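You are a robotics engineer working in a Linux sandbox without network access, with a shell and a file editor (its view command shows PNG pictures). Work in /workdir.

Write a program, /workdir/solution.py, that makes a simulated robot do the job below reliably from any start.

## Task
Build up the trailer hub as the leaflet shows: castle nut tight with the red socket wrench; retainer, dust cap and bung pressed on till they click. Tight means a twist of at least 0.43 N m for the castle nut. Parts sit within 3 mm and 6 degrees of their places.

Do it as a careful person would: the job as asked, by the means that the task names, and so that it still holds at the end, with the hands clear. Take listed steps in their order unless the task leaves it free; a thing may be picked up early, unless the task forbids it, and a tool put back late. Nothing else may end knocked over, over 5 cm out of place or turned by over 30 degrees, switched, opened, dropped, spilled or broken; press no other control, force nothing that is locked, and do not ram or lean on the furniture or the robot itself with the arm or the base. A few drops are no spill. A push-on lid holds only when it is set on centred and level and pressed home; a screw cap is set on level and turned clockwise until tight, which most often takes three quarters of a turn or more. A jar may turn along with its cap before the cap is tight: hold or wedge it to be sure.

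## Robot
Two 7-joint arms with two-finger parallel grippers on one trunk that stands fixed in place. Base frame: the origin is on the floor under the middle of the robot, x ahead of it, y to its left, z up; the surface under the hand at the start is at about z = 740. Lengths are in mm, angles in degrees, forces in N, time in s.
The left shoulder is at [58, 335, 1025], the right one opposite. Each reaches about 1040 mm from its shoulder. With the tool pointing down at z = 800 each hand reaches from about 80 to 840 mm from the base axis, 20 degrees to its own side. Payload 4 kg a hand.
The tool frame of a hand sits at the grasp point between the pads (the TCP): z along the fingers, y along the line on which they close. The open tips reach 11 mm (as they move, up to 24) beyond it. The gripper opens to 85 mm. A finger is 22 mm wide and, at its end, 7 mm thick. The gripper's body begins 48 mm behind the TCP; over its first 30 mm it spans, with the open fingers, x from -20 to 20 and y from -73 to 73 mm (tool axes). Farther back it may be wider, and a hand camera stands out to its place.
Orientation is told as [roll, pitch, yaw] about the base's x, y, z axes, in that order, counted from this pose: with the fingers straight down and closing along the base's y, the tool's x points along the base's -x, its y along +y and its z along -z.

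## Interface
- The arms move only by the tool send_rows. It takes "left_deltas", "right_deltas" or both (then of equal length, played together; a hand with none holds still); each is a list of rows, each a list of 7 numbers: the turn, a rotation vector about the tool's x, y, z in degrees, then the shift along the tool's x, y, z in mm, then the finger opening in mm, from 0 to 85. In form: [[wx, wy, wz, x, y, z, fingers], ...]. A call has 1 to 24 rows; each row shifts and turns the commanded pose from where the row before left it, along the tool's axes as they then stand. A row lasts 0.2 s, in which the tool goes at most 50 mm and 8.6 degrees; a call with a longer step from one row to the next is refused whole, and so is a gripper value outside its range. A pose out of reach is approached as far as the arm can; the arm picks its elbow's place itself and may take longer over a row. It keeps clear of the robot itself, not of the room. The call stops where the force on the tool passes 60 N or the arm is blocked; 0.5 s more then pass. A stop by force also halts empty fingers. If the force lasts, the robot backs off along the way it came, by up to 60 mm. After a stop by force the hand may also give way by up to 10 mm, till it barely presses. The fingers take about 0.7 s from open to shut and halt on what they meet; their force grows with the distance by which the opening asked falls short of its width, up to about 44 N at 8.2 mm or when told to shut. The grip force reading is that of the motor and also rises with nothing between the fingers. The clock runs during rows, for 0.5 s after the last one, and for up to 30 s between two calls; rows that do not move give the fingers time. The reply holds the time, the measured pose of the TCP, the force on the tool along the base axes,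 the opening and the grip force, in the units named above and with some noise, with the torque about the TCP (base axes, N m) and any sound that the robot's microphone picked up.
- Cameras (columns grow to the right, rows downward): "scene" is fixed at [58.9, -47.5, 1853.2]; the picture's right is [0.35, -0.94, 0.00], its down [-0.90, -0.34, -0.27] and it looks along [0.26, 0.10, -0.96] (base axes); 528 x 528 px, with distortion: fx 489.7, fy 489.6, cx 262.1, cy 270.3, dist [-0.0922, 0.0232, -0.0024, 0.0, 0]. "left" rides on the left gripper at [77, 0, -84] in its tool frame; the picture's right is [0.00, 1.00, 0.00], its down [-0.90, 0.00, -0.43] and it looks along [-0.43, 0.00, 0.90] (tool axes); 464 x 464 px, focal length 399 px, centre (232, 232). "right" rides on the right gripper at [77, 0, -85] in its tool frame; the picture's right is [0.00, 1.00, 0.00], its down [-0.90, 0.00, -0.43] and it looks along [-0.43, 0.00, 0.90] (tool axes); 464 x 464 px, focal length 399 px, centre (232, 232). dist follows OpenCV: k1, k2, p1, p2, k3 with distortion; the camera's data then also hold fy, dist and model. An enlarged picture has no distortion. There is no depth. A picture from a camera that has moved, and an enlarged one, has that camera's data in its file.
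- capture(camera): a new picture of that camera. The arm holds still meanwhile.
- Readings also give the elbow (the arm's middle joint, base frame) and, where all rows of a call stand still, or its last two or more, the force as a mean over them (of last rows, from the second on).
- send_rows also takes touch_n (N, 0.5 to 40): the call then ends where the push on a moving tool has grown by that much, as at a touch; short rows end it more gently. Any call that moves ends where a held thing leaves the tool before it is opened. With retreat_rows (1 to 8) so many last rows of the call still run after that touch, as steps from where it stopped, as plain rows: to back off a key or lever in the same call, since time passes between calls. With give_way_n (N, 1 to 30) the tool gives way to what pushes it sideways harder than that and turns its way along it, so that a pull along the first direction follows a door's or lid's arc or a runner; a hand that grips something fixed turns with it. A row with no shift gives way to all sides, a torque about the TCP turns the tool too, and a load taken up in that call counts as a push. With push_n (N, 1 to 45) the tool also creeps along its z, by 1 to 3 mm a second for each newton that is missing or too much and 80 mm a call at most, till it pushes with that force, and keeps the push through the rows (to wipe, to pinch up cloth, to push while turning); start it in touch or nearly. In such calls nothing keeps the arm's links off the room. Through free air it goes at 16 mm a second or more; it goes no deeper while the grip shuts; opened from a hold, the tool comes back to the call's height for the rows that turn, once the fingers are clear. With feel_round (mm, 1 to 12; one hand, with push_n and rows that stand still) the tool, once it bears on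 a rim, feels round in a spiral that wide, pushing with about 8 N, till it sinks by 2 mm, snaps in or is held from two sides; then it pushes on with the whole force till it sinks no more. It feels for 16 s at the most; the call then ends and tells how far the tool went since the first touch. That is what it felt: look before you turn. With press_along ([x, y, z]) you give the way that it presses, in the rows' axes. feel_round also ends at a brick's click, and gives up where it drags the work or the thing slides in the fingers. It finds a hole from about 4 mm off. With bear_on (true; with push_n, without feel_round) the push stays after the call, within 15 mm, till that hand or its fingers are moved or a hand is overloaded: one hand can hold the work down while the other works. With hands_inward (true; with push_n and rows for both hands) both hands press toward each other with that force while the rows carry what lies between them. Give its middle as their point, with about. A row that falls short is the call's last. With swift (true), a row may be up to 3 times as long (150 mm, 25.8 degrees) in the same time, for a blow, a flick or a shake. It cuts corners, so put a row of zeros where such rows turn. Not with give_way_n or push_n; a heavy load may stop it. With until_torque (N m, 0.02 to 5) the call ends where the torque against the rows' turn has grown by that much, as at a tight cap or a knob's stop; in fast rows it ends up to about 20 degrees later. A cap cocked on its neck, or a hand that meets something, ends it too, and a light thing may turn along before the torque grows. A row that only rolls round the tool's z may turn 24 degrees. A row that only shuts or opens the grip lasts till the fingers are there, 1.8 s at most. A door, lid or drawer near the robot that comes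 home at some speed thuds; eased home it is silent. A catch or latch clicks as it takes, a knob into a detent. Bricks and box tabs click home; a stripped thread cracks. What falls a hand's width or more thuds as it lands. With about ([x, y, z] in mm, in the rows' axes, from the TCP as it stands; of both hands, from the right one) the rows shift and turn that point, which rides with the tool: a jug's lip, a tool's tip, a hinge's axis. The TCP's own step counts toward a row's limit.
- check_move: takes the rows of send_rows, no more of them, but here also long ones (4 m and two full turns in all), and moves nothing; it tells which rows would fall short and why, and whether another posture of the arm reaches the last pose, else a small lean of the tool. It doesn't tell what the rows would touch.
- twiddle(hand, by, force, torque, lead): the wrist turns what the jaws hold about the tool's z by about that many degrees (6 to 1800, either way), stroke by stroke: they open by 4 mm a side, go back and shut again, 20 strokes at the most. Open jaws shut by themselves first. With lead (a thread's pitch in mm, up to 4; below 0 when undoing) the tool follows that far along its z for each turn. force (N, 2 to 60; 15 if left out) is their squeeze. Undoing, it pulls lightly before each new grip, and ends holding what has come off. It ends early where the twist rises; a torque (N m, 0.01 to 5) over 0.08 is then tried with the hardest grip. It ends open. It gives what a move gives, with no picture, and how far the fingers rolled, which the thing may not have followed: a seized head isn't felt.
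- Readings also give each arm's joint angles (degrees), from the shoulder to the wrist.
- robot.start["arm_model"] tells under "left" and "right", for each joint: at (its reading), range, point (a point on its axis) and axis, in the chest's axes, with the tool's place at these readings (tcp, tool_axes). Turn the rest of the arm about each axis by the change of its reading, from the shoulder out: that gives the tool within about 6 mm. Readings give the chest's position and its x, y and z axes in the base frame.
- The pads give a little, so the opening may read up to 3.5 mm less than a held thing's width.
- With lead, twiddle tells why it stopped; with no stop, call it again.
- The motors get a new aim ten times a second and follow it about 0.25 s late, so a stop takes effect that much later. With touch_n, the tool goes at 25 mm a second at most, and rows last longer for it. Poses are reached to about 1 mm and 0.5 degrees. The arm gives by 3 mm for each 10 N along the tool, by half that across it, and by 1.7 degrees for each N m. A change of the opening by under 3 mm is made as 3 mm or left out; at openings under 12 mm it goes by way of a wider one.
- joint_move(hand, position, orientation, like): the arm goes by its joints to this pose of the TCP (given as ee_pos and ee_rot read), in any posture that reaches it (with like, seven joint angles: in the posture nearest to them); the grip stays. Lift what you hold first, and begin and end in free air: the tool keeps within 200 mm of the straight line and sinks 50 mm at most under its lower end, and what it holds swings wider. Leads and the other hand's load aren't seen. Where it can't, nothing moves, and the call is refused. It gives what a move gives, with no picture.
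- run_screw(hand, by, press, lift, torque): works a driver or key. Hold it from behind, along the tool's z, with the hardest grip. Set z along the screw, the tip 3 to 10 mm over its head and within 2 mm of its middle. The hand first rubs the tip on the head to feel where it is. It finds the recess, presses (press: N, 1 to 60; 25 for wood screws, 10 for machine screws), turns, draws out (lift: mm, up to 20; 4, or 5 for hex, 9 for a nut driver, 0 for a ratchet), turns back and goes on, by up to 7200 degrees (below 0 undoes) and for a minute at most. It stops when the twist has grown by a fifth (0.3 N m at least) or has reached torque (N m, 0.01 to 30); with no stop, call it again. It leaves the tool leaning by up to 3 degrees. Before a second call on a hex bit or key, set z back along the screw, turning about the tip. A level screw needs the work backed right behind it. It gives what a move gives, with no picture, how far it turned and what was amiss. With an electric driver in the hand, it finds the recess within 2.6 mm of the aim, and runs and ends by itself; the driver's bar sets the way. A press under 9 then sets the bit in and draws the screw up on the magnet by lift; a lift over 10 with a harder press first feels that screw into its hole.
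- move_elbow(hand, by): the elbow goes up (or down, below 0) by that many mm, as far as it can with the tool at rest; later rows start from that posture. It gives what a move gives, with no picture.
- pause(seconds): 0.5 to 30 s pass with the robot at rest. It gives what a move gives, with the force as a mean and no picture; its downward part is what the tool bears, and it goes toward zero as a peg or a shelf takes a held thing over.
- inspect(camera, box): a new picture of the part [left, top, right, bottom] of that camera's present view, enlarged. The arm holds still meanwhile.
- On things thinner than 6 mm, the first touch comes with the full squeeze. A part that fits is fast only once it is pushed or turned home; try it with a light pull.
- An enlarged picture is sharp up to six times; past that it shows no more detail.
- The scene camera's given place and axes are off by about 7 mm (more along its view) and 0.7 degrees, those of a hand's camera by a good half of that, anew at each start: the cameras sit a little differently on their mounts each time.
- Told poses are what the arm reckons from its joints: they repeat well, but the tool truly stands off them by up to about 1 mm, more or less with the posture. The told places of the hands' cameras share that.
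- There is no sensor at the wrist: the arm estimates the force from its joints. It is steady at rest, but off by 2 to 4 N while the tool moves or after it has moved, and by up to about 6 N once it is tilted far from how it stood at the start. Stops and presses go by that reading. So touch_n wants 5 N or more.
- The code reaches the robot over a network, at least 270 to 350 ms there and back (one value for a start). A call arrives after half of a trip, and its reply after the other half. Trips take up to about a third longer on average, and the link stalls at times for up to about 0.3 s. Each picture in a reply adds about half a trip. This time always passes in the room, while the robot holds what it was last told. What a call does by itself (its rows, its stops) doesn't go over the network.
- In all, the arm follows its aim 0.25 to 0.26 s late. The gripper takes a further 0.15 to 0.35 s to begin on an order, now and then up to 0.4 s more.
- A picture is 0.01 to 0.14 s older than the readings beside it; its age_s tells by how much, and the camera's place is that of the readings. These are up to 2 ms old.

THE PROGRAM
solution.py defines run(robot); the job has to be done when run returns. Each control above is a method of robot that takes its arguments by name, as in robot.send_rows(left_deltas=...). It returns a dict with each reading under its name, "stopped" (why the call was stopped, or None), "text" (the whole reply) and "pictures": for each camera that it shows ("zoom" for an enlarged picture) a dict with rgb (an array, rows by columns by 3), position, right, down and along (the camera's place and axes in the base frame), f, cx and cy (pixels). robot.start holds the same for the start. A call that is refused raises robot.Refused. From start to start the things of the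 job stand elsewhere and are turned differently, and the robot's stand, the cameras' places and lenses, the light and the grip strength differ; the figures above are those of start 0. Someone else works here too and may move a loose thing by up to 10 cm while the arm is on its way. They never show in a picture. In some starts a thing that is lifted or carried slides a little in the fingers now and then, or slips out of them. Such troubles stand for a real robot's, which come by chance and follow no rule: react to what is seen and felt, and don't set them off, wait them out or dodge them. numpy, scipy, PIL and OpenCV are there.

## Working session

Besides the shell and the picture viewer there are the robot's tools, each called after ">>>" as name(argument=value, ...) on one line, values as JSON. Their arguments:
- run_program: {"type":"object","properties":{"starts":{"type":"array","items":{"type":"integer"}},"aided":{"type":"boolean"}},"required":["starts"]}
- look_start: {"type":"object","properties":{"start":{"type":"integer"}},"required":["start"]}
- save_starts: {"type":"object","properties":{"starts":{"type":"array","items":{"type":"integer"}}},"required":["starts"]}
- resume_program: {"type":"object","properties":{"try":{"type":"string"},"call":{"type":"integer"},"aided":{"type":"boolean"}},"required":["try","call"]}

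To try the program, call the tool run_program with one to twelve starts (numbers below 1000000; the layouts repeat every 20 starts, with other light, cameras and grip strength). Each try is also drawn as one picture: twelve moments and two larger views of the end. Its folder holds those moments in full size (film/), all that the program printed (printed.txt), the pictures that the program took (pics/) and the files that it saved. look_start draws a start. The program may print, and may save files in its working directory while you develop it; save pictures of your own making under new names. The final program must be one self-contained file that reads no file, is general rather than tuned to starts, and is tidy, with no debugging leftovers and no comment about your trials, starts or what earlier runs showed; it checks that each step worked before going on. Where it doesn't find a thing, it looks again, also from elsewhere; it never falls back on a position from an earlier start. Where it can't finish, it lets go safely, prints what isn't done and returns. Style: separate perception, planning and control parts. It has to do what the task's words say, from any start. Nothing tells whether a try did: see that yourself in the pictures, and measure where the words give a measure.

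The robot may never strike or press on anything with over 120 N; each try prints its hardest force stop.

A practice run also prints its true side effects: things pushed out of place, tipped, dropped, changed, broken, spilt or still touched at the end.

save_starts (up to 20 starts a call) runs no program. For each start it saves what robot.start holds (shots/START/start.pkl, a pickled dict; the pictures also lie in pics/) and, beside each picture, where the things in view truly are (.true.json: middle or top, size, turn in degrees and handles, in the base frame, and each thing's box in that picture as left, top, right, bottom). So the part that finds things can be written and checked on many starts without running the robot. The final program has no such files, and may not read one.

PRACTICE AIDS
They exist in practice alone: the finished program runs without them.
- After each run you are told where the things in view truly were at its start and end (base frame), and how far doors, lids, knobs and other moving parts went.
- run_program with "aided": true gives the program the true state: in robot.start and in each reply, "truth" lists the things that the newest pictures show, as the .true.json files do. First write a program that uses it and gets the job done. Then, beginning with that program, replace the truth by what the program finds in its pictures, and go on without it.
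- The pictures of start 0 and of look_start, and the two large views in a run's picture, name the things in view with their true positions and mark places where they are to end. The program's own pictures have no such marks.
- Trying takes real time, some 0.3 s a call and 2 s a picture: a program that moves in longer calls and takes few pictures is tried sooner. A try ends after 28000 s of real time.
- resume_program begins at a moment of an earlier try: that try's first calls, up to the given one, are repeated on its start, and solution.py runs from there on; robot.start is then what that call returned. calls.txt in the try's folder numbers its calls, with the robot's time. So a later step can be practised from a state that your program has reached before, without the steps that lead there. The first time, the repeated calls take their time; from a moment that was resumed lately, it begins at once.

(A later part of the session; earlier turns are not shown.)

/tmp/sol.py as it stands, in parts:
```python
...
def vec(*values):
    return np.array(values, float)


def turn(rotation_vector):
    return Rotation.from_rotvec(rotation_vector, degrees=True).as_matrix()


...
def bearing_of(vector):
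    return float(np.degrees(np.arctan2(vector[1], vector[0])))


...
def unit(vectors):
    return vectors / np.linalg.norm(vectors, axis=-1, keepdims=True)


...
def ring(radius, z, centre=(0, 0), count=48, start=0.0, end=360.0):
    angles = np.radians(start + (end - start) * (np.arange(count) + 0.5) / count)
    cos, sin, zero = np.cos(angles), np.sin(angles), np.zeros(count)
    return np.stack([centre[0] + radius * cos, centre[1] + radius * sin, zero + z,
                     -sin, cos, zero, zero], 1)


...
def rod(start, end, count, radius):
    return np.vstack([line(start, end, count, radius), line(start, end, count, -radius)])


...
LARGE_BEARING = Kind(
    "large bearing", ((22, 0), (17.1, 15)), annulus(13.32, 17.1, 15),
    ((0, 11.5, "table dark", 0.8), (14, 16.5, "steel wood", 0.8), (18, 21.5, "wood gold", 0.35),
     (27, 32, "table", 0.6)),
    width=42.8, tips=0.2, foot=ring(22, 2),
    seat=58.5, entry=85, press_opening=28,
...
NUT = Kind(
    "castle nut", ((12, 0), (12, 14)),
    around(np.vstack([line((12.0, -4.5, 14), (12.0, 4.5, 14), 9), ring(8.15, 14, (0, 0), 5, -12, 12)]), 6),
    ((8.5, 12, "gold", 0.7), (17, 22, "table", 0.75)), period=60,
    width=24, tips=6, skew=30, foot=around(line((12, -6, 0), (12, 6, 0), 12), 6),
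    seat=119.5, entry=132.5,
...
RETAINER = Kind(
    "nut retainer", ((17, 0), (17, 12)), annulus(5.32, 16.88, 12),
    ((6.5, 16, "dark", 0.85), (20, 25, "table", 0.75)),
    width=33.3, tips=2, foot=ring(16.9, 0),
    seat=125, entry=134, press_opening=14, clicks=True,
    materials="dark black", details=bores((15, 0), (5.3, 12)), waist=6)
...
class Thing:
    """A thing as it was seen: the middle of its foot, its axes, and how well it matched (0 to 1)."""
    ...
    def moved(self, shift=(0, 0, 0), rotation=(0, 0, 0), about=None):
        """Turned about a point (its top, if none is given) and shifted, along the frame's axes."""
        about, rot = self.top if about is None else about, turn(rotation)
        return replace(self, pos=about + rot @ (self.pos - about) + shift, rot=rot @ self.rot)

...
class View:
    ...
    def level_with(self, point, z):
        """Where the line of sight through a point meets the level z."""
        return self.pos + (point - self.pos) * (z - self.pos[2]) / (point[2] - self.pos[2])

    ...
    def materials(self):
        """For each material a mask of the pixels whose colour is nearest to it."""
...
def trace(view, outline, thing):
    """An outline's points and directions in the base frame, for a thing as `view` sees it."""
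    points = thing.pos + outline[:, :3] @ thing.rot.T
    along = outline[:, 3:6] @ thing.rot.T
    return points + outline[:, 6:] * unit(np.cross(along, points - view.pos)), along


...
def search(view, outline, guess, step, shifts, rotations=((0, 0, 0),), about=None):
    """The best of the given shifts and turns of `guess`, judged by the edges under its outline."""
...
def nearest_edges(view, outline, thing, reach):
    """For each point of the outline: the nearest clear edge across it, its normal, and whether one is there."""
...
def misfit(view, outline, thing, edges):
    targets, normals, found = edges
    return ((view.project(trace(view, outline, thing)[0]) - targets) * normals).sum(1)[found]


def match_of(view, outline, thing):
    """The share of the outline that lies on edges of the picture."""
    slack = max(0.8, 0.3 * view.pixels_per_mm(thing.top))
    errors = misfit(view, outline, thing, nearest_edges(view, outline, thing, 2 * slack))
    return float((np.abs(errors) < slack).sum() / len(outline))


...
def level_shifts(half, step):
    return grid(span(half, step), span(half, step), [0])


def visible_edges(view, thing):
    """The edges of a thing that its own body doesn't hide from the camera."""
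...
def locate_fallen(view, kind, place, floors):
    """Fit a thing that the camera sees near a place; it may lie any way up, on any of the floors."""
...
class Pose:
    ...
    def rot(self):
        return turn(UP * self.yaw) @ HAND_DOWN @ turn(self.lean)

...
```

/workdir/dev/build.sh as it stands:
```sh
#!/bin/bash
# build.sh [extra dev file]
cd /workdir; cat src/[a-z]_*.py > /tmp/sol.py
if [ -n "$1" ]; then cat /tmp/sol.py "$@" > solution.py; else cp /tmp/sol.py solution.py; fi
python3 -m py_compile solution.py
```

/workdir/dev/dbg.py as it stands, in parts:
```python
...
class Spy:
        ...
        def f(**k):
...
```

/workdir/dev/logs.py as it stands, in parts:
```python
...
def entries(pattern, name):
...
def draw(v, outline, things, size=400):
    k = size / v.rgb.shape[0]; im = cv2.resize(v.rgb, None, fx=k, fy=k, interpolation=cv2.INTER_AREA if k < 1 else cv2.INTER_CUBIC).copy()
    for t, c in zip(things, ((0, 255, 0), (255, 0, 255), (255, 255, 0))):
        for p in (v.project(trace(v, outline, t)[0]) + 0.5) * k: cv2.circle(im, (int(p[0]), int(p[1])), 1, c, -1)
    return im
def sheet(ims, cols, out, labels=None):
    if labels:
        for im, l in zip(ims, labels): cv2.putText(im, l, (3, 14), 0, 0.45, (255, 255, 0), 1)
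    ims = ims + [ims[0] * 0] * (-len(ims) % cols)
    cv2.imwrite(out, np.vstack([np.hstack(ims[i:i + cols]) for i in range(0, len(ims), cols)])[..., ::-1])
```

```bash
cd /workdir; sed -n '6,$p' runs/038_start7/dbg.txt | cut -c1-130 | grep -v "^ *File\|\^\^\|~~\|grasp [lr]\|carry \["; cd dev; python3 - <<'E'
from logs import *
ims=[];lab=[]
for run,v,a,tr,t in entries('038*','zoom'):
    ims.append(draw(v,np.zeros((0,7)),[],200)); lab.append('%s %d'%(a[0].kind.name,t))
sheet(ims,6,'/tmp/h.png',lab)
E
```

```text
  88 == large bearing
 102   close 1.0 e(0.4 -0.3 0.5 t0) moved [ 0.2 -1.4  0. ]
 114   gripped [0.1 0.1 0.7] 42.9 [-1.7  1.   1.6]
 128   set down -0.3 [0.  1.8 2.5]
 142   close 1.0 e(0.1 0.1 0.7 t0) moved [0.4 0.5 0. ]
 150   gripped [0.3 0.  0.1] 42.9 [1.4 0.7 1.1]
 156 tipped [ 0.1 54.1 -0. ] [-88.   69.6 -46.4 100.9  -1.6  52.3 122.3] 42.9
 159   set down -0.4 [-1.9 -2.6  0.5]
 171 side large bearing ([401.0, 480.0, 747.0], -91.0, 0) expected [399.9 485.2 758.6] 108
 184    loc 0.0 [3.8 3.6 0. ]
 184   close 1.0 e(-1.1 5.2 11.6 t0) moved [0. 0. 0.]
 198   gripped [ 0.7 -0.2  0.2] 0.0 [0.4 1.7 2.4]
 199 TROUBLE Trouble('no grasp')
 202 == grease seal
 217   close 1.0 e(0.1 0.0 0.0 t0) moved [-0.8  0.3  0. ]
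 221   gripped [0.3 0.2 0.7] 39.1 [-0.8 -0.5  2. ]
 239   set down -0.8 [1.6 0.8 2.4]
 254   close 1.0 e(247.7 482.7 0.2 t0) moved [ 1.4 -1.4  0. ]
 265   gripped [ 0.7 -0.6  1. ] 39.1 [0.9 1.4 2.7]
 272 tipped [-0.1 54.  -0. ] [-67.3  84.7 -64.8  67.1  16.4  69.4 101.1] 38.9
 275    stop [576.3 498.4 767. ] [-1.3 -3.6  2.6] stopped in row 10 (left hand): the held thing left the tool; the commanded pose 
 275 TROUBLE Slipped()
 279 == rubber bung
 293   close 1.0 e(0.1 0.0 0.0 t0) moved [-2.1 -0.7  0. ]
 300   gripped [-0.3 -0.1  0.5] 25.2 [2.  0.2 0.4]
 320   set down -0.2 [-1.3 -0.7  1.6]
 335   close 1.0 e(184.3 662.8 0.0 t0) moved [ 1.3 -1.8  0. ]
 342   gripped [-0.2  0.1  0.2] 24.9 [ 0.4 -0.7  3.4]
 348 tipped [ 0.1 53.9  0. ] [-86.   84.1 -65.8  79.8  19.5  63.2  99.4] 24.9
 351   set down 3.1 [-1.6 -3.7  3.4]
 363 side rubber bung ([307.0, -105.0, 747.0], 136.0, 0) expected [492.3 556.2 753. ] 90
 377    loc 0.89 [-5.2 -2.   0. ]
 377   close 0.89 e(180.1 659.1 6.0 t0) moved [-5.2 -2.   0. ]
 386   gripped [-0.2 -0.2 -0.2] 24.9 [0.9 1.1 3.1]
 393 tipped [ 0.4 54.1  0. ] [-88.3  86.8 -71.5  81.9  25.8  63.6  94.1] 24.9
 396   set down 9.7 [-1.5 -3.1  3.2]
 409 down rubber bung ([307.0, -105.0, 747.0], 136.0, 0) expected [485.5 556.8 747. ] 180
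 420    loc 0.85 [ 2.  -0.8  0. ]
 420   close 0.85 e(180.5 661.0 0.0 t0) moved [ 2.  -0.8  0. ]
 430   gripped [ 0.1 -0.2 -0. ] 24.9 [3.5 0.1 0.2]
 449   set down -0.2 [-0.3 -0.9  3.3]
 454 == red socket wrench
 482 survey [('hub ca', 1.0), ('castle', 1.0), ('nut re', 1.0), ('spindl', 1.0), ('small ', 0.97), ('dust c', 0.92), ('large ', 1.
 496   close 1.0 e(-0.6 1.9 0.0 y-0 t0) moved [-0.2  0.2  0. ]
 508   gripped [ 0.2 -0.2 -0.2] 34.8 [ 1.6 -2.1  1.8]
 517   set down 0.0 [ 0.4 -1.7  0.1]
 531   close 1.0 e(48.4 -218.2 0.1 y-74 t0) moved [-0.2 -0.1  0. ]
 540   gripped [-0.2  0.4  0.2] 34.8 [ 3.5 -4.1  0.8]
 546 tipped [ 0.3 53.9 -0. ] [-67.8  85.  -68.6  68.5  19.7  69.3  97.2] 34.8
 550   set down 0.3 [-0.2  1.6  4.5]
 564 side red socket wrench ([531.0, -262.0, 779.0], -124.0, 0) expected [ 574.5 -497.3  757.6] 100
```

View /tmp/h.png

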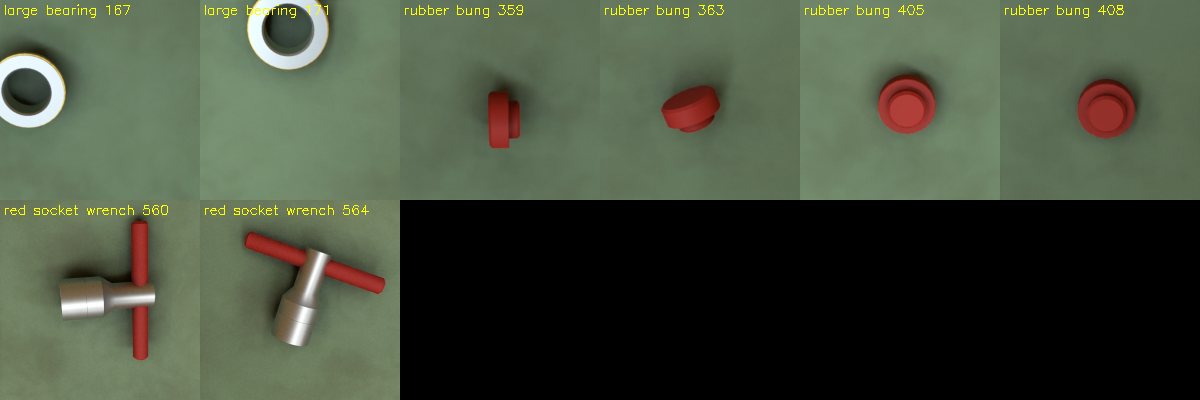

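```bash
cd /workdir; dev/build.sh; cd dev; cat > t_fall.py <<'E'
from logs import *
import sys,time
want=sys.argv[1].split(','); ims=[];lab=[]
size=int(sys.argv[2]) if len(sys.argv)>2 else 300
for run,v,a,tr,t in entries('03[678]*','zoom'):
    g=a[0]; k=g.kind
    if not any(k.name.startswith(w) for w in want): continue
    if run.startswith('036') and k is not RETAINER and k is not NUT: continue
    place=g.middle
    if k is LARGE_BEARING: place=vec(383,515,747) if False else None
    if place is None:
        m=v.materials['steel']; c=ndimage.center_of_mass(m); d=v.rot@vec((c[1]-v.centre[0])/v.focal,(c[0]-v.centre[1])/v.focal,1); place=v.level_with(v.pos+d,750)
    t0=time.time(); f=locate_fallen(v,k,place,[740.])
    print(run,k.name,round(t),'exp',round(g.tilt),'got',round(f.tilt),round(f.match,2),f.middle-place,'low',round(f.lowest-740,1),'dir',round(bearing_of(f.axis)-bearing_of(g.axis)) if g.on_its_side else '','%.1fs'%(time.time()-t0))
    ims.append(draw(v,visible_edges(v,f),[f],size)); lab.append('%d %.2f'%(f.tilt,f.match))
sheet(ims,4,'/tmp/h.png',lab)
E
python3 t_fall.py dust,small,nut 330
```

```text
036_start7 nut retainer 510 exp 90 got 91 0.9 [-0.3  1.5  0. ] low 0.0 dir 0 0.3s
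036_start7 nut retainer 513 exp 90 got 90 0.76 [-0.6  1.3 -0. ] low -0.0 dir 0 0.5s
036_start7 nut retainer 554 exp 180 got 178 0.69 [ 0.2  4.  -0.1] low -0.5 dir  0.4s
036_start7 nut retainer 558 exp 180 got 180 0.66 [ 0.4  4.1 -0.1] low -0.0 dir  0.4s
037_start7 dust cap 169 exp 95 got 95 0.59 [0.5 0.3 0.1] low 0.1 dir 0 0.7s
037_start7 dust cap 172 exp 95 got 95 0.47 [ 0.2 -0.4 -0. ] low -0.0 dir 1 0.7s
037_start7 dust cap 214 exp 180 got 180 0.44 [-0.2  0.8 -0. ] low -0.1 dir  0.7s
037_start7 dust cap 217 exp 180 got 178 0.5 [ 0.2  0.8 -0. ] low -0.5 dir  0.8s
037_start7 small bearing 604 exp 72 got 70 0.62 [ 0.3 -0.5 -0.3] low -0.3 dir 0 0.5s
037_start7 small bearing 607 exp 72 got 72 0.62 [ 0.6 -1.4  0.1] low -0.0 dir 0 0.5s
037_start7 small bearing 654 exp 180 got 176 0.55 [-0.3  2.2 -0.1] low -1.3 dir  0.5s
037_start7 small bearing 658 exp 180 got 5 0.56 [ 0.3  5.8 -0. ] low -1.2 dir  0.5s
```

View /tmp/h.png

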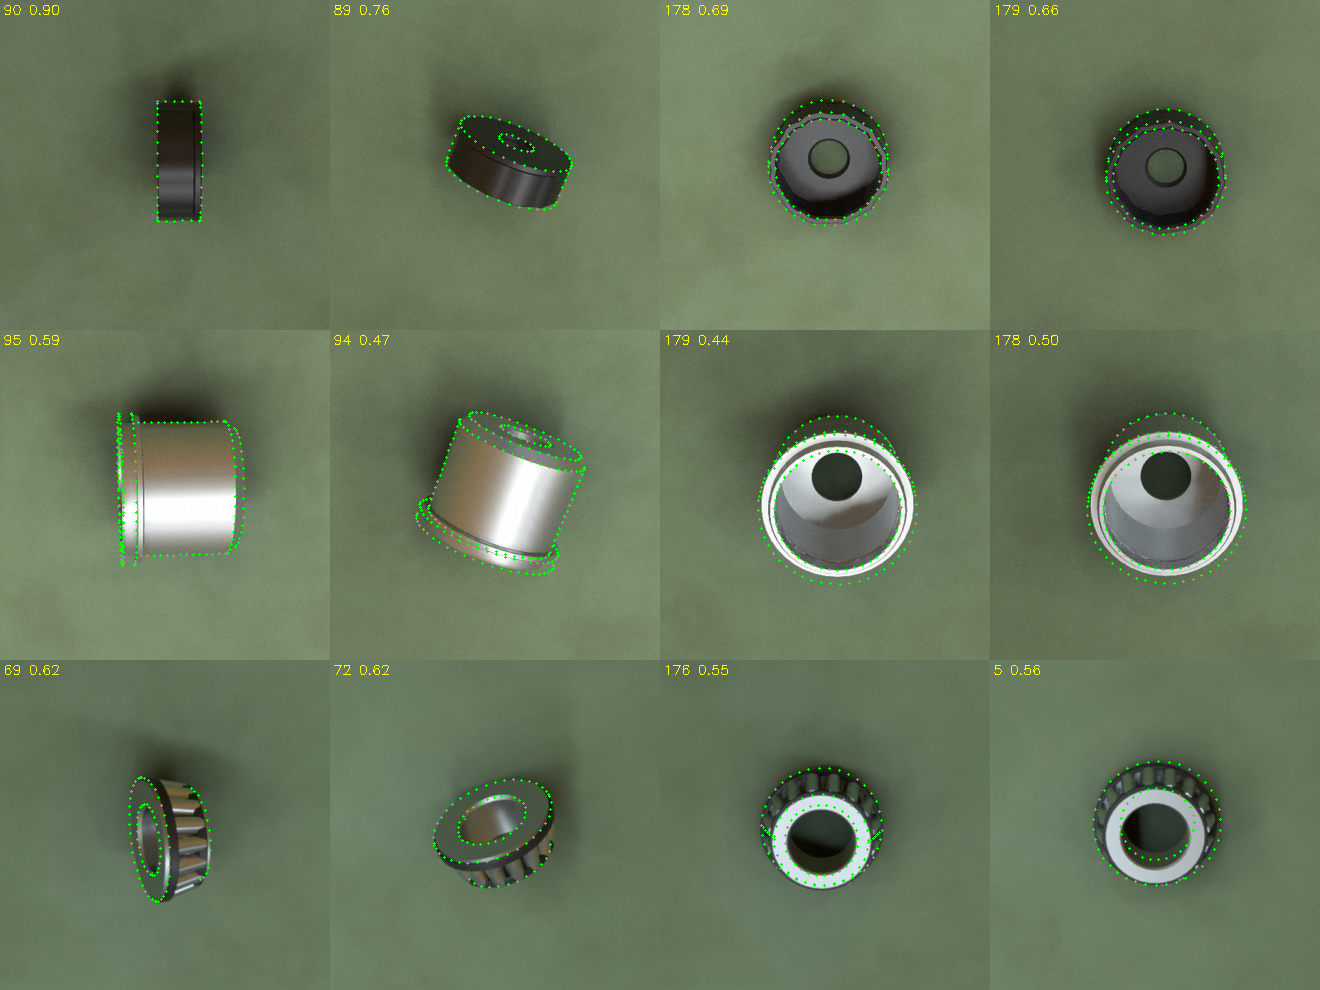

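```bash
cd /workdir/dev; cat > t_prof.py <<'E'
from logs import *
import sys, sol
np.set_printoptions(precision=2)
def edges(profile, holes):
    rings=[ring(r,z,count=40) for r,z in list(profile)+list(holes)]
    sides=[rod((0,0,a),(0,0,b),8,np.linspace(r0,r1,8)) for (r0,a),(r1,b) in zip(profile,profile[1:]) if b-a>5]
    return np.vstack(rings+sides)
def mask(view,thing,E,profile):
    points=(trace(view,E,thing)[0]-thing.pos)@thing.rot; sight=unit((view.pos-thing.pos)@thing.rot-points)
    x,y,z=(points[:,None]+sight[:,None]*np.geomspace(1,60,14)[:,None]).T; r,h=np.array(profile).T
    return np.all(np.hypot(x,y)>np.interp(z,h,r,0,0)-0.15,axis=0)
M={'dust':(lambda p:([(p[0],0),(p[0],p[1]),(p[2],p[1]+.01),(p[2],p[3]),(p[4],p[3]+.01),(p[4],p[5]),(p[6],38)],[(p[7],0),(8.9,38)]),[22.4,4,24.3,6.3,21.8,35,19.6,20.5]),
 'small':(lambda p:([(p[0],0),(p[1],p[2]),(p[3],15)],[(p[4],0),(p[5],15)]),[15.3,19.4,12,18.7,11,11.2]),
 'nut r':(lambda p:([(p[0],0),(p[1],12)],[(p[2],0),(5.3,12)]),[16.8,16.9,15]),
 'rubber':(lambda p:([(p[0],0),(p[1],p[2]),(p[3],p[2]+.01),(p[3],p[4]),(p[5],14)],[]),[8,8.5,5,12.8,12.5,11.9]),
 'large':(lambda p:([(p[0],0),(p[1],p[2]),(17.1,15)],[(p[3],0),(13.3,15)]),[21,21.8,3,13.3])}
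ims=[]
for name in sys.argv[1].split(','):
    f,p=M[name]; p=np.array(p,float); D=[]
    for run,v,a,tr,t in entries('03[678]*','zoom'):
        g=a[0]
        if not g.kind.name.startswith(name) or (run.startswith('036') and name!='nut r'): continue
        if name=='large':
            if t>170: continue
            m=v.materials['steel']; c=ndimage.center_of_mass(m); d=v.rot@vec((c[1]-v.centre[0])/v.focal,(c[0]-v.centre[1])/v.focal,1)
            g=Thing(g.kind,v.level_with(v.pos+d,755),turn((0,180,0)))
        E=edges(*f(p)); g=search(v,E[mask(v,g,E,f(p)[0])],g,0.5,level_shifts(8,.5)); D.append([v,g])
    p0=p.copy()
    for it in range(6):
        E=edges(*f(p)); ms=[mask(v,g,E,f(p)[0]) for v,g in D]
        ed=[nearest_edges(v,E[m],g,(3.5 if it<3 else 2.5)) for (v,g),m in zip(D,ms)]
        def mv(g,x): return g.moved((x[0],x[1],x[2]),(x[3],x[4],x[5]),g.middle)
        def res(x):
            E=edges(*f(x[:len(p)])); X=x[len(p):].reshape(-1,6)
            return np.concatenate([misfit(v,E[m],mv(g,xx),e) for (v,g),m,e,xx in zip(D,ms,ed,X)]+[1.0*(x[:len(p)]-p0),(X*(0,0,8,.5,.5,.1)).ravel()])
        x=least_squares(res,np.r_[p,np.zeros(6*len(D))],loss='soft_l1').x; p=x[:len(p)]
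        for d,xx in zip(D,x[len(p):].reshape(-1,6)): d[1]=mv(d[1],xx)
    E=edges(*f(p)); print(name,p,[(round(g.tilt),round(match_of(v,E[mask(v,g,E,f(p)[0])],g),2)) for v,g in D])
    for v,g in D[:4]:
        im=draw(v,E[mask(v,g,E,f(p)[0])],[g],560); ims.append(im[130:430,130:430].copy() if name!='large' else im[130:430,:300].copy())
sheet(ims,4,'/tmp/h.png')
E
python3 t_prof.py "dust,small,rubber,nut r,large"
```

```text
dust [22.1   4.38 24.33  6.11 22.04 34.86 19.42 20.01] [(95, 0.78), (95, 0.7), (180, 0.72), (180, 0.77)]Traceback (most recent call last):
  File "/workdir/dev/t_prof.py", line 36, in <module>
    x=least_squares(res,np.r_[p,np.zeros(6*len(D))],loss='soft_l1').x; p=x[:len(p)]
      ~~~~~~~~~~~~~^^^^^^^^^^^^^^^^^^^^^^^^^^^^^^^^^^^^^^^^^^^^^^^^
    return func(*args, **kwargs)
    result = trf(vector_fun.fun, vector_fun.jac, x0, f0, J0, lb, ub, ftol, xtol,
                 gtol, max_nfev, x_scale, loss_function, tr_solver,
                 tr_options.copy(), verbose, callback=callback_wrapped)
    return trf_no_bounds(
        fun, jac, x0, f0, J0, ftol, xtol, gtol, max_nfev, x_scale,
        loss_function, tr_solver, tr_options, verbose, callback=callback)
    f_new = fun(x_new)
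    self._update_fun()
    ~~~~~~~~~~~~~~~~^^
    self.f = self.fun_wrapped(xp_copy(self.x))
             ~~~~~~~~~~~~~~~~^^^^^^^^^^^^^^^^^
    return np.atleast_1d(self.fun(x))
                         ~~~~~~~~^^^
    return self.f(x, *self.args, **self.kwargs)
           ~~~~~~^^^^^^^^^^^^^^^^^^^^^^^^^^^^^^
  File "/workdir/dev/t_prof.py", line 35, in res
    return np.concatenate([misfit(v,E[m],mv(g,xx),e) for (v,g),m,e,xx in zip(D,ms,ed,X)]+[1.0*(x[:len(p)]-p0),(X*(0,0,8,.5,.5,.1)).ravel()])
                                    ~^^^
IndexError: boolean index did not match indexed array along axis 0; size of axis is 232 but size of corresponding boolean axis is 216
```

View /tmp/h.png

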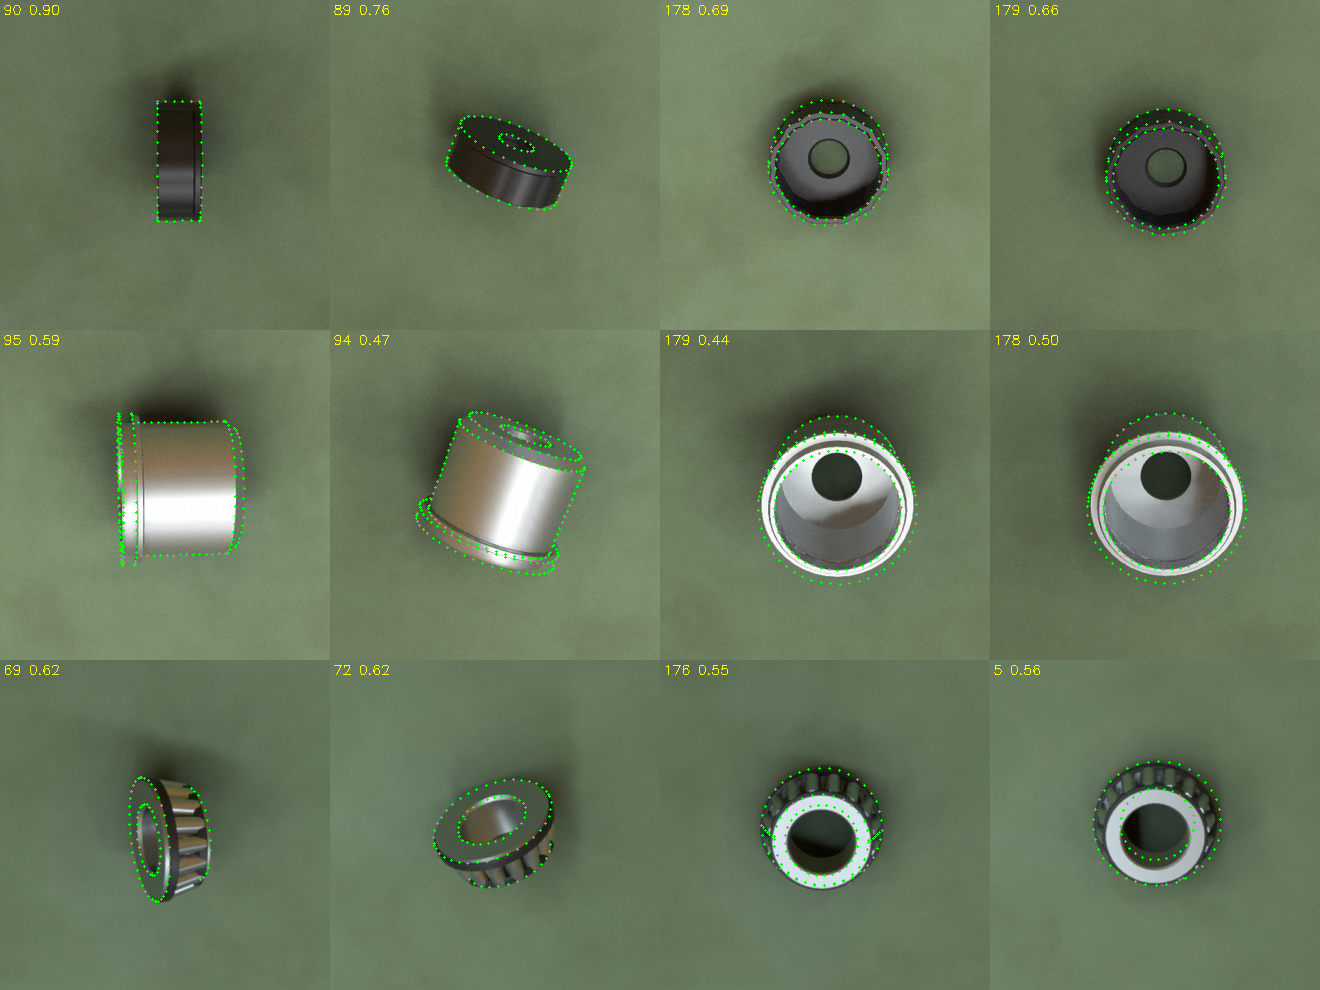

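```bash
cd /workdir; ls; ls dev src runs | head -150; wc -l src/*
```

```text
__pycache__
dev
pics
runs
shots
solution.py
src
start0
dev:
build.sh
collect.py
ctl.py
dbg.py
lib0.py
logs.py
mont.py
res.py
t_bung.py
t_cal.py
t_close.py
t_dims.py
t_fall.py
t_held.py
t_mat.py
t_prof.py
t_spot.py
t_table.py
vis.py
x1.py
x2.py

runs:
002_start0
003_start4
004_start4
005_start4
006_start4
007_start4
008_start4
009_start4
010_start4
011_start4
012_start4
013_start4
014_start4
015_start4
016_start4
017_start4
018_start4
019_start0
019_start16
020_start4
021_start100
021_start121
021_start142
021_start163
021_start185
021_start207
021_start228
021_start249
021_start271
021_start292
021_start314
021_start338
022_start4
023_start4
024_start4
025_start4
026_start4
027_start4
028_start4
029_start4
030_start4
031_start4
032_start4
033_start0
033_start1
033_start2
033_start3
033_start5
033_start6
033_start7
033_start8
034_start7
035_start5
036_start7
037_start7
038_start7

src:
a_head.py
b_things.py
c_see.py
d_plan.py
e_control.py
f_job.py
   71 src/a_head.py
  239 src/b_things.py
  411 src/c_see.py
  281 src/d_plan.py
  202 src/e_control.py
  511 src/f_job.py
 1715 total
```

```bash
cd /workdir; cat src/a_head.py src/b_things.py
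```

```text
"""Build up a trailer hub on its spindle with a two-armed robot.

The file has five parts: the things of the job, perception, planning, control, and the job itself.
Lengths are in mm, angles in degrees, forces in N and twists in N m. Places are in the base frame.
"""
from copy import copy
from dataclasses import dataclass, field, replace
from functools import cached_property, partial

import cv2
import numpy as np
from scipy import ndimage
from scipy.optimize import least_squares
from scipy.spatial.transform import Rotation

TABLE_Z = 740.0
UP = np.array([0.0, 0.0, 1.0])


def vec(*values):
    return np.array(values, float)


def turn(rotation_vector):
    return Rotation.from_rotvec(rotation_vector, degrees=True).as_matrix()


def turn_of(matrix):
    return Rotation.from_matrix(matrix).as_rotvec(degrees=True)


def heading(angle):
    """The level unit vector that points at this angle from the x axis."""
    return vec(np.cos(np.radians(angle)), np.sin(np.radians(angle)), 0)


def bearing_of(vector):
    return float(np.degrees(np.arctan2(vector[1], vector[0])))


def wrap(angle, period=360.0):
    return (angle + period / 2) % period - period / 2


def apart(a, b):
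    """The distance of two places, seen from above."""
    return float(np.hypot(a[0] - b[0], a[1] - b[1]))


def at_height(place, z):
    return vec(place[0], place[1], z)


def unit(vectors):
    return vectors / np.linalg.norm(vectors, axis=-1, keepdims=True)


def angle_between(a, b):
    return float(np.degrees(np.arccos(np.clip(a @ b, -1, 1))))


def grid(*axes):
    """Every combination of the values along the given axes, one to a row."""
    return np.stack(np.meshgrid(*axes, indexing="ij"), -1).reshape(-1, len(axes)).astype(float)


def span(half, step):
    count = int(round(half / step))
    return np.arange(-count, count + 1) * step


# ======================================================================================
# The things of the job
# ======================================================================================
# An outline lists points on a thing's edges, from the middle of its foot. A row holds the point,
# the edge's direction there and, where the edge is the side of a round rod, the rod's signed radius.

def ring(radius, z, centre=(0, 0), count=48, start=0.0, end=360.0):
    angles = np.radians(start + (end - start) * (np.arange(count) + 0.5) / count)
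    cos, sin, zero = np.cos(angles), np.sin(angles), np.zeros(count)
    return np.stack([centre[0] + radius * cos, centre[1] + radius * sin, zero + z,
                     -sin, cos, zero, zero], 1)


def line(start, end, count, radius=0.0):
    points = np.linspace(start, end, count)
    along = np.tile(unit(points[-1] - points[0]), (count, 1))
    return np.column_stack([points, along, np.full(count, radius)])


def rod(start, end, count, radius):
    return np.vstack([line(start, end, count, radius), line(start, end, count, -radius)])


def around(outline, times):
    """The outline, repeated evenly about the upright axis."""
    turns = [turn(UP * 360 * i / times) for i in range(times)]
    return np.vstack([np.column_stack([outline[:, :3] @ t.T, outline[:, 3:6] @ t.T, outline[:, 6]])
                      for t in turns])


def annulus(inner, outer, z):
    return np.vstack([ring(outer, z), ring(inner, z)])


@dataclass(frozen=True, eq=False)
class Kind:
    """What one thing looks like, and how it is held and fitted. Heights count from its foot."""
    name: str
    profile: tuple                # (radius, height) of the corners of its body, from the foot up
    outline: np.ndarray           # the edges that show from above when it stands upright
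    zones: tuple                  # (inner radius, outer radius, materials, share) as seen from above
    bulk: tuple = ()              # (x, y, radius, height) of upright cylinders round what stands out
    period: float = 0.0           # the turn after which it looks the same; 0 for a round thing
    stand: float = 0.0            # how far over the table it is laid out

    width: float = 0.0            # between the pads
    squeeze: float = 0.0          # the opening to ask for, to hold it
    tips: float = 0.0             # how low the finger tips reach when they hold it
    skew: float = 0.0             # its yaw less the hand's, when held
    foot: np.ndarray = None       # its lower edge
    held_outline: np.ndarray = None

    seat: float = 0.0             # the height of its place on the spindle, over the table
    entry: float = 0.0            # it is well onto the spindle once it is this low
    press_opening: float = 19.0   # the opening at which the finger tips bear on its top
    press_lean: float = 0.0       # the lean at which the palm passes the spindle's tip meanwhile
    press_force: float = 46.0
    clicks: bool = False

    materials: str = "steel"
    details: np.ndarray = None    # its edges besides those of the profile
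    lying: tuple = (90, 0)        # its tilt, and its turn about its own axis, when it lies on its side
    waist: float = 0.0            # where the pads take it when it isn't upright
    reversible: bool = False

    @property
    def height(self):
        return self.profile[-1][1]

    @property
    def radius(self):
        return max(radius for radius, _ in self.profile)

    @property
    def extent(self):
        """How far its outline reaches from its axis."""
        return float(np.hypot(*self.outline[:, :2].T).max())

    @cached_property
    def edges(self):
        """Its edges on all sides, hidden or not."""
        if self.period == 60:
            return self.details
        rings = [ring(radius, z, count=int(2 * radius)) for radius, z in self.profile]
        sides = [rod((0, 0, low), (0, 0, high), int((high - low) / 2), np.linspace(lower, upper, int((high - low) / 2)))
                 for (lower, low), (upper, high) in zip(self.profile, self.profile[1:]) if high - low > 5]
        return np.vstack(rings + sides + [self.details])


def bores(*openings):
    return np.vstack([ring(radius, z, count=int(2 * radius) + 6) for radius, z in openings])


SEAL = Kind(
    "grease seal", ((24.7, 0), (24.7, 8)), annulus(17.06, 24.54, 8),
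    ((0, 14, "table", 0.7), (18, 23.5, "brown", 0.8), (28, 33, "table", 0.6)),
    width=49, squeeze=38, tips=1.5, foot=ring(24.5, 0),
    seat=50.5, entry=85, press_opening=36, press_lean=35,
    materials="brown", details=bores((17, 0), (17, 8)), waist=4)
LARGE_BEARING = Kind(
    "large bearing", ((22, 0), (17.1, 15)), annulus(13.32, 17.1, 15),
    ((0, 11.5, "table dark", 0.8), (14, 16.5, "steel wood", 0.8), (18, 21.5, "wood gold", 0.35),
     (27, 32, "table", 0.6)),
    width=42.8, tips=0.2, foot=ring(22, 2),
    seat=58.5, entry=85, press_opening=28,
    materials="steel wood gold", details=bores((13.3, 0), (13.3, 15)), lying=(108, 0), waist=3)
HUB = Kind(
    "hub casting", ((29, 0), (29, 70)),
    np.vstack([annulus(23.44, 27.9, 70), around(ring(4.9, 60.3, (50.85, 0), 16), 4)]),
    ((22, 42, "blue", 0.7), (90, 100, "table", 0.4)),
    bulk=((0, 0, 66, 33), (51, 0, 7, 61), (-51, 0, 7, 61), (0, 51, 7, 61), (0, -51, 7, 61)), period=90,
    width=56.4, tips=45, skew=45, foot=np.zeros((0, 7)),
    seat=50, entry=60, press_opening=44, press_force=15,
    materials="blue", details=bores((23.4, 70)), waist=55)
SMALL_BEARING = Kind(
    "small bearing", ((14.5, 0), (19.4, 15)), annulus(11.24, 18.63, 15),
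    ((0, 9, "table", 0.8), (12, 14, "steel", 0.8), (14, 17.5, "steel", 0.9), (22, 26, "table", 0.75)),
    width=38.8, tips=8, foot=ring(20, 11),
    seat=101, entry=120,
    materials="steel wood gold", details=bores((11.2, 0), (11.2, 15)), lying=(72, 0), waist=12)
WASHER = Kind(
    "spindle washer", ((16.4, 0), (16.4, 4)), annulus(9.16, 16.27, 4),
    ((10, 15.5, "steel", 0.8), (19, 26, "wood", 0.8)), stand=18,
    width=31.9, tips=0.7, foot=ring(17, 0.7),
    seat=116, entry=128, press_force=15,
    details=bores((9.2, 0), (9.2, 4)), waist=2, reversible=True)
NUT = Kind(
    "castle nut", ((12, 0), (12, 14)),
    around(np.vstack([line((12.0, -4.5, 14), (12.0, 4.5, 14), 9), ring(8.15, 14, (0, 0), 5, -12, 12)]), 6),
    ((8.5, 12, "gold", 0.7), (17, 22, "table", 0.75)), period=60,
    width=24, tips=6, skew=30, foot=around(line((12, -6, 0), (12, 6, 0), 12), 6),
    seat=119.5, entry=132.5,
    materials="gold", details=np.vstack([around(np.vstack([line((12, -6, 0), (12, 6, 0), 6), line((12, -4.5, 14), (12, 4.5, 14), 6)]), 6), bores((8.15, 0), (8.15, 14))]), waist=7)
WRENCH = Kind(
    "red socket wrench", ((17.7, 0), (17.7, 35.4), (11, 35.5), (11, 78)),
    np.vstack([ring(11.12, 78), around(rod((16, 0, 68), (56, 0, 68), 14, 6.92), 2)]),
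    ((0, 9, "steel wood dark table", 0.8), (14, 28, "red", 0.16), (40, 56, "red", 0.07)),
    bulk=tuple((x, 0, 9, 76) for x in (-52, -38, -24, 24, 38, 52)), period=180,
    width=35.5, tips=18, skew=206,
    held_outline=np.vstack([rod((18, 0, 68.7), (52, 0, 68.7), 20, 6.95), line((0, 0, 42), (0, 0, 60), 8, 11),
                            ring(17.7, 35.4, (0, 0), 20, -80, 10), ring(17.7, 2.8, (0, 0), 20, -80, 20)]),
    seat=120, entry=128,
    materials="red steel dark", details=around(rod((16, 0, 68.7), (56, 0, 68.7), 20, 6.95), 2), lying=(100, 90), waist=20)
RETAINER = Kind(
    "nut retainer", ((17, 0), (17, 12)), annulus(5.32, 16.88, 12),
    ((6.5, 16, "dark", 0.85), (20, 25, "table", 0.75)),
    width=33.3, tips=2, foot=ring(16.9, 0),
    seat=125, entry=134, press_opening=14, clicks=True,
    materials="dark black", details=bores((15, 0), (5.3, 12)), waist=6)
CAP = Kind(
    "dust cap", ((25, 0), (25, 4), (22, 4.1), (22, 35), (19.6, 38)), np.vstack([ring(19.63, 38), ring(8.89, 37)]),
    ((0, 6.5, "table dark black blue", 0.8), (9.5, 12, "steel", 0.85), (12, 18.5, "steel", 0.9),
     (21, 25, "steel dark", 0.2), (32, 38, "table", 0.5)),
    width=43.7, tips=14, foot=ring(24.5, 4),
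    seat=116, entry=122, clicks=True,
    details=bores((20, 0), (8.9, 38)), lying=(95, 0), waist=21)
BUNG = Kind(
    "rubber bung", ((8.5, 0), (8.5, 4.9), (13, 5), (13, 12.5), (11.9, 14)), ring(12.97, 13.5, count=72),
    ((0, 11.5, "red", 0.95), (17, 22, "table", 0.85)),
    width=25.5, squeeze=21.5, tips=7.5,
    held_outline=np.vstack([around(ring(11.92, 14, (0, 0), 24, -65, 65), 2), ring(13, 4.9, (0, 0), 24, 130, 230)]),
    seat=149, entry=157, press_opening=0, clicks=True,
    materials="red", details=np.zeros((0, 7)), waist=9)
SPINDLE = Kind(
    "spindle", ((13, 0), (5, 143)),
    around(np.vstack([ring(9.4, 11.2, (54, 54), 24), line((70, -62, 10), (70, 62, 10), 12)]), 4),
    ((28, 62, "dark black", 0.8), (102, 112, "table", 0.5)),
    bulk=((0, 0, 23, 58), (0, 0, 72, 10)) + tuple((x, y, 29, 18) for x in (-50, 50) for y in (-50, 50)),
    period=90)
SPINDLE_TIP = ring(3.5, SPINDLE.height, count=24)
STAND_RADIUS = 43
THREAD_PITCH = 2.0

PARTS = (SEAL, LARGE_BEARING, HUB, SMALL_BEARING, WASHER, NUT, RETAINER, CAP, BUNG)
LOOSE = PARTS + (WRENCH,)


@dataclass(frozen=True)
class Thing:
    """A thing as it was seen: the middle of its foot, its axes, and how well it matched (0 to 1)."""
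    kind: Kind
    pos: np.ndarray
    rot: np.ndarray = field(default_factory=lambda: np.eye(3))
    match: float = 0.0

    @property
    def yaw(self):
        return bearing_of(self.rot[:, 0])

    @property
    def axis(self):
        return self.rot[:, 2]

    @property
    def tilt(self):
        return angle_between(self.axis, UP)

    @property
    def upright(self):
        return self.tilt < 35

    @property
    def on_its_side(self):
        return 35 <= self.tilt <= 145

    @property
    def top(self):
        return self.pos + self.axis * self.kind.height

    @property
    def middle(self):
        return (self.pos + self.top) / 2

    @property
    def waist(self):
        return self.pos + self.axis * self.kind.waist

    @property
    def lowest(self):
        """The height of its lowest point."""
        sine = np.hypot(*self.axis[:2])
        return min(self.pos[2] + z * self.axis[2] - radius * sine for radius, z in self.kind.profile)

    def moved(self, shift=(0, 0, 0), rotation=(0, 0, 0), about=None):
        """Turned about a point (its top, if none is given) and shifted, along the frame's axes."""
        about, rot = self.top if about is None else about, turn(rotation)
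        return replace(self, pos=about + rot @ (self.pos - about) + shift, rot=rot @ self.rot)

    def laid_on(self, place):
        """Shifted to rest on a level surface, with its middle over the given point of it."""
        return self.moved(place - at_height(self.middle, self.lowest))

    def seen_from(self, pose):
        return replace(self, pos=(self.pos - pose.pos) @ pose.rot, rot=pose.rot.T @ self.rot)

    def carried_by(self, pose):
        return replace(self, pos=pose.pos + pose.rot @ self.pos, rot=pose.rot @ self.rot)
```

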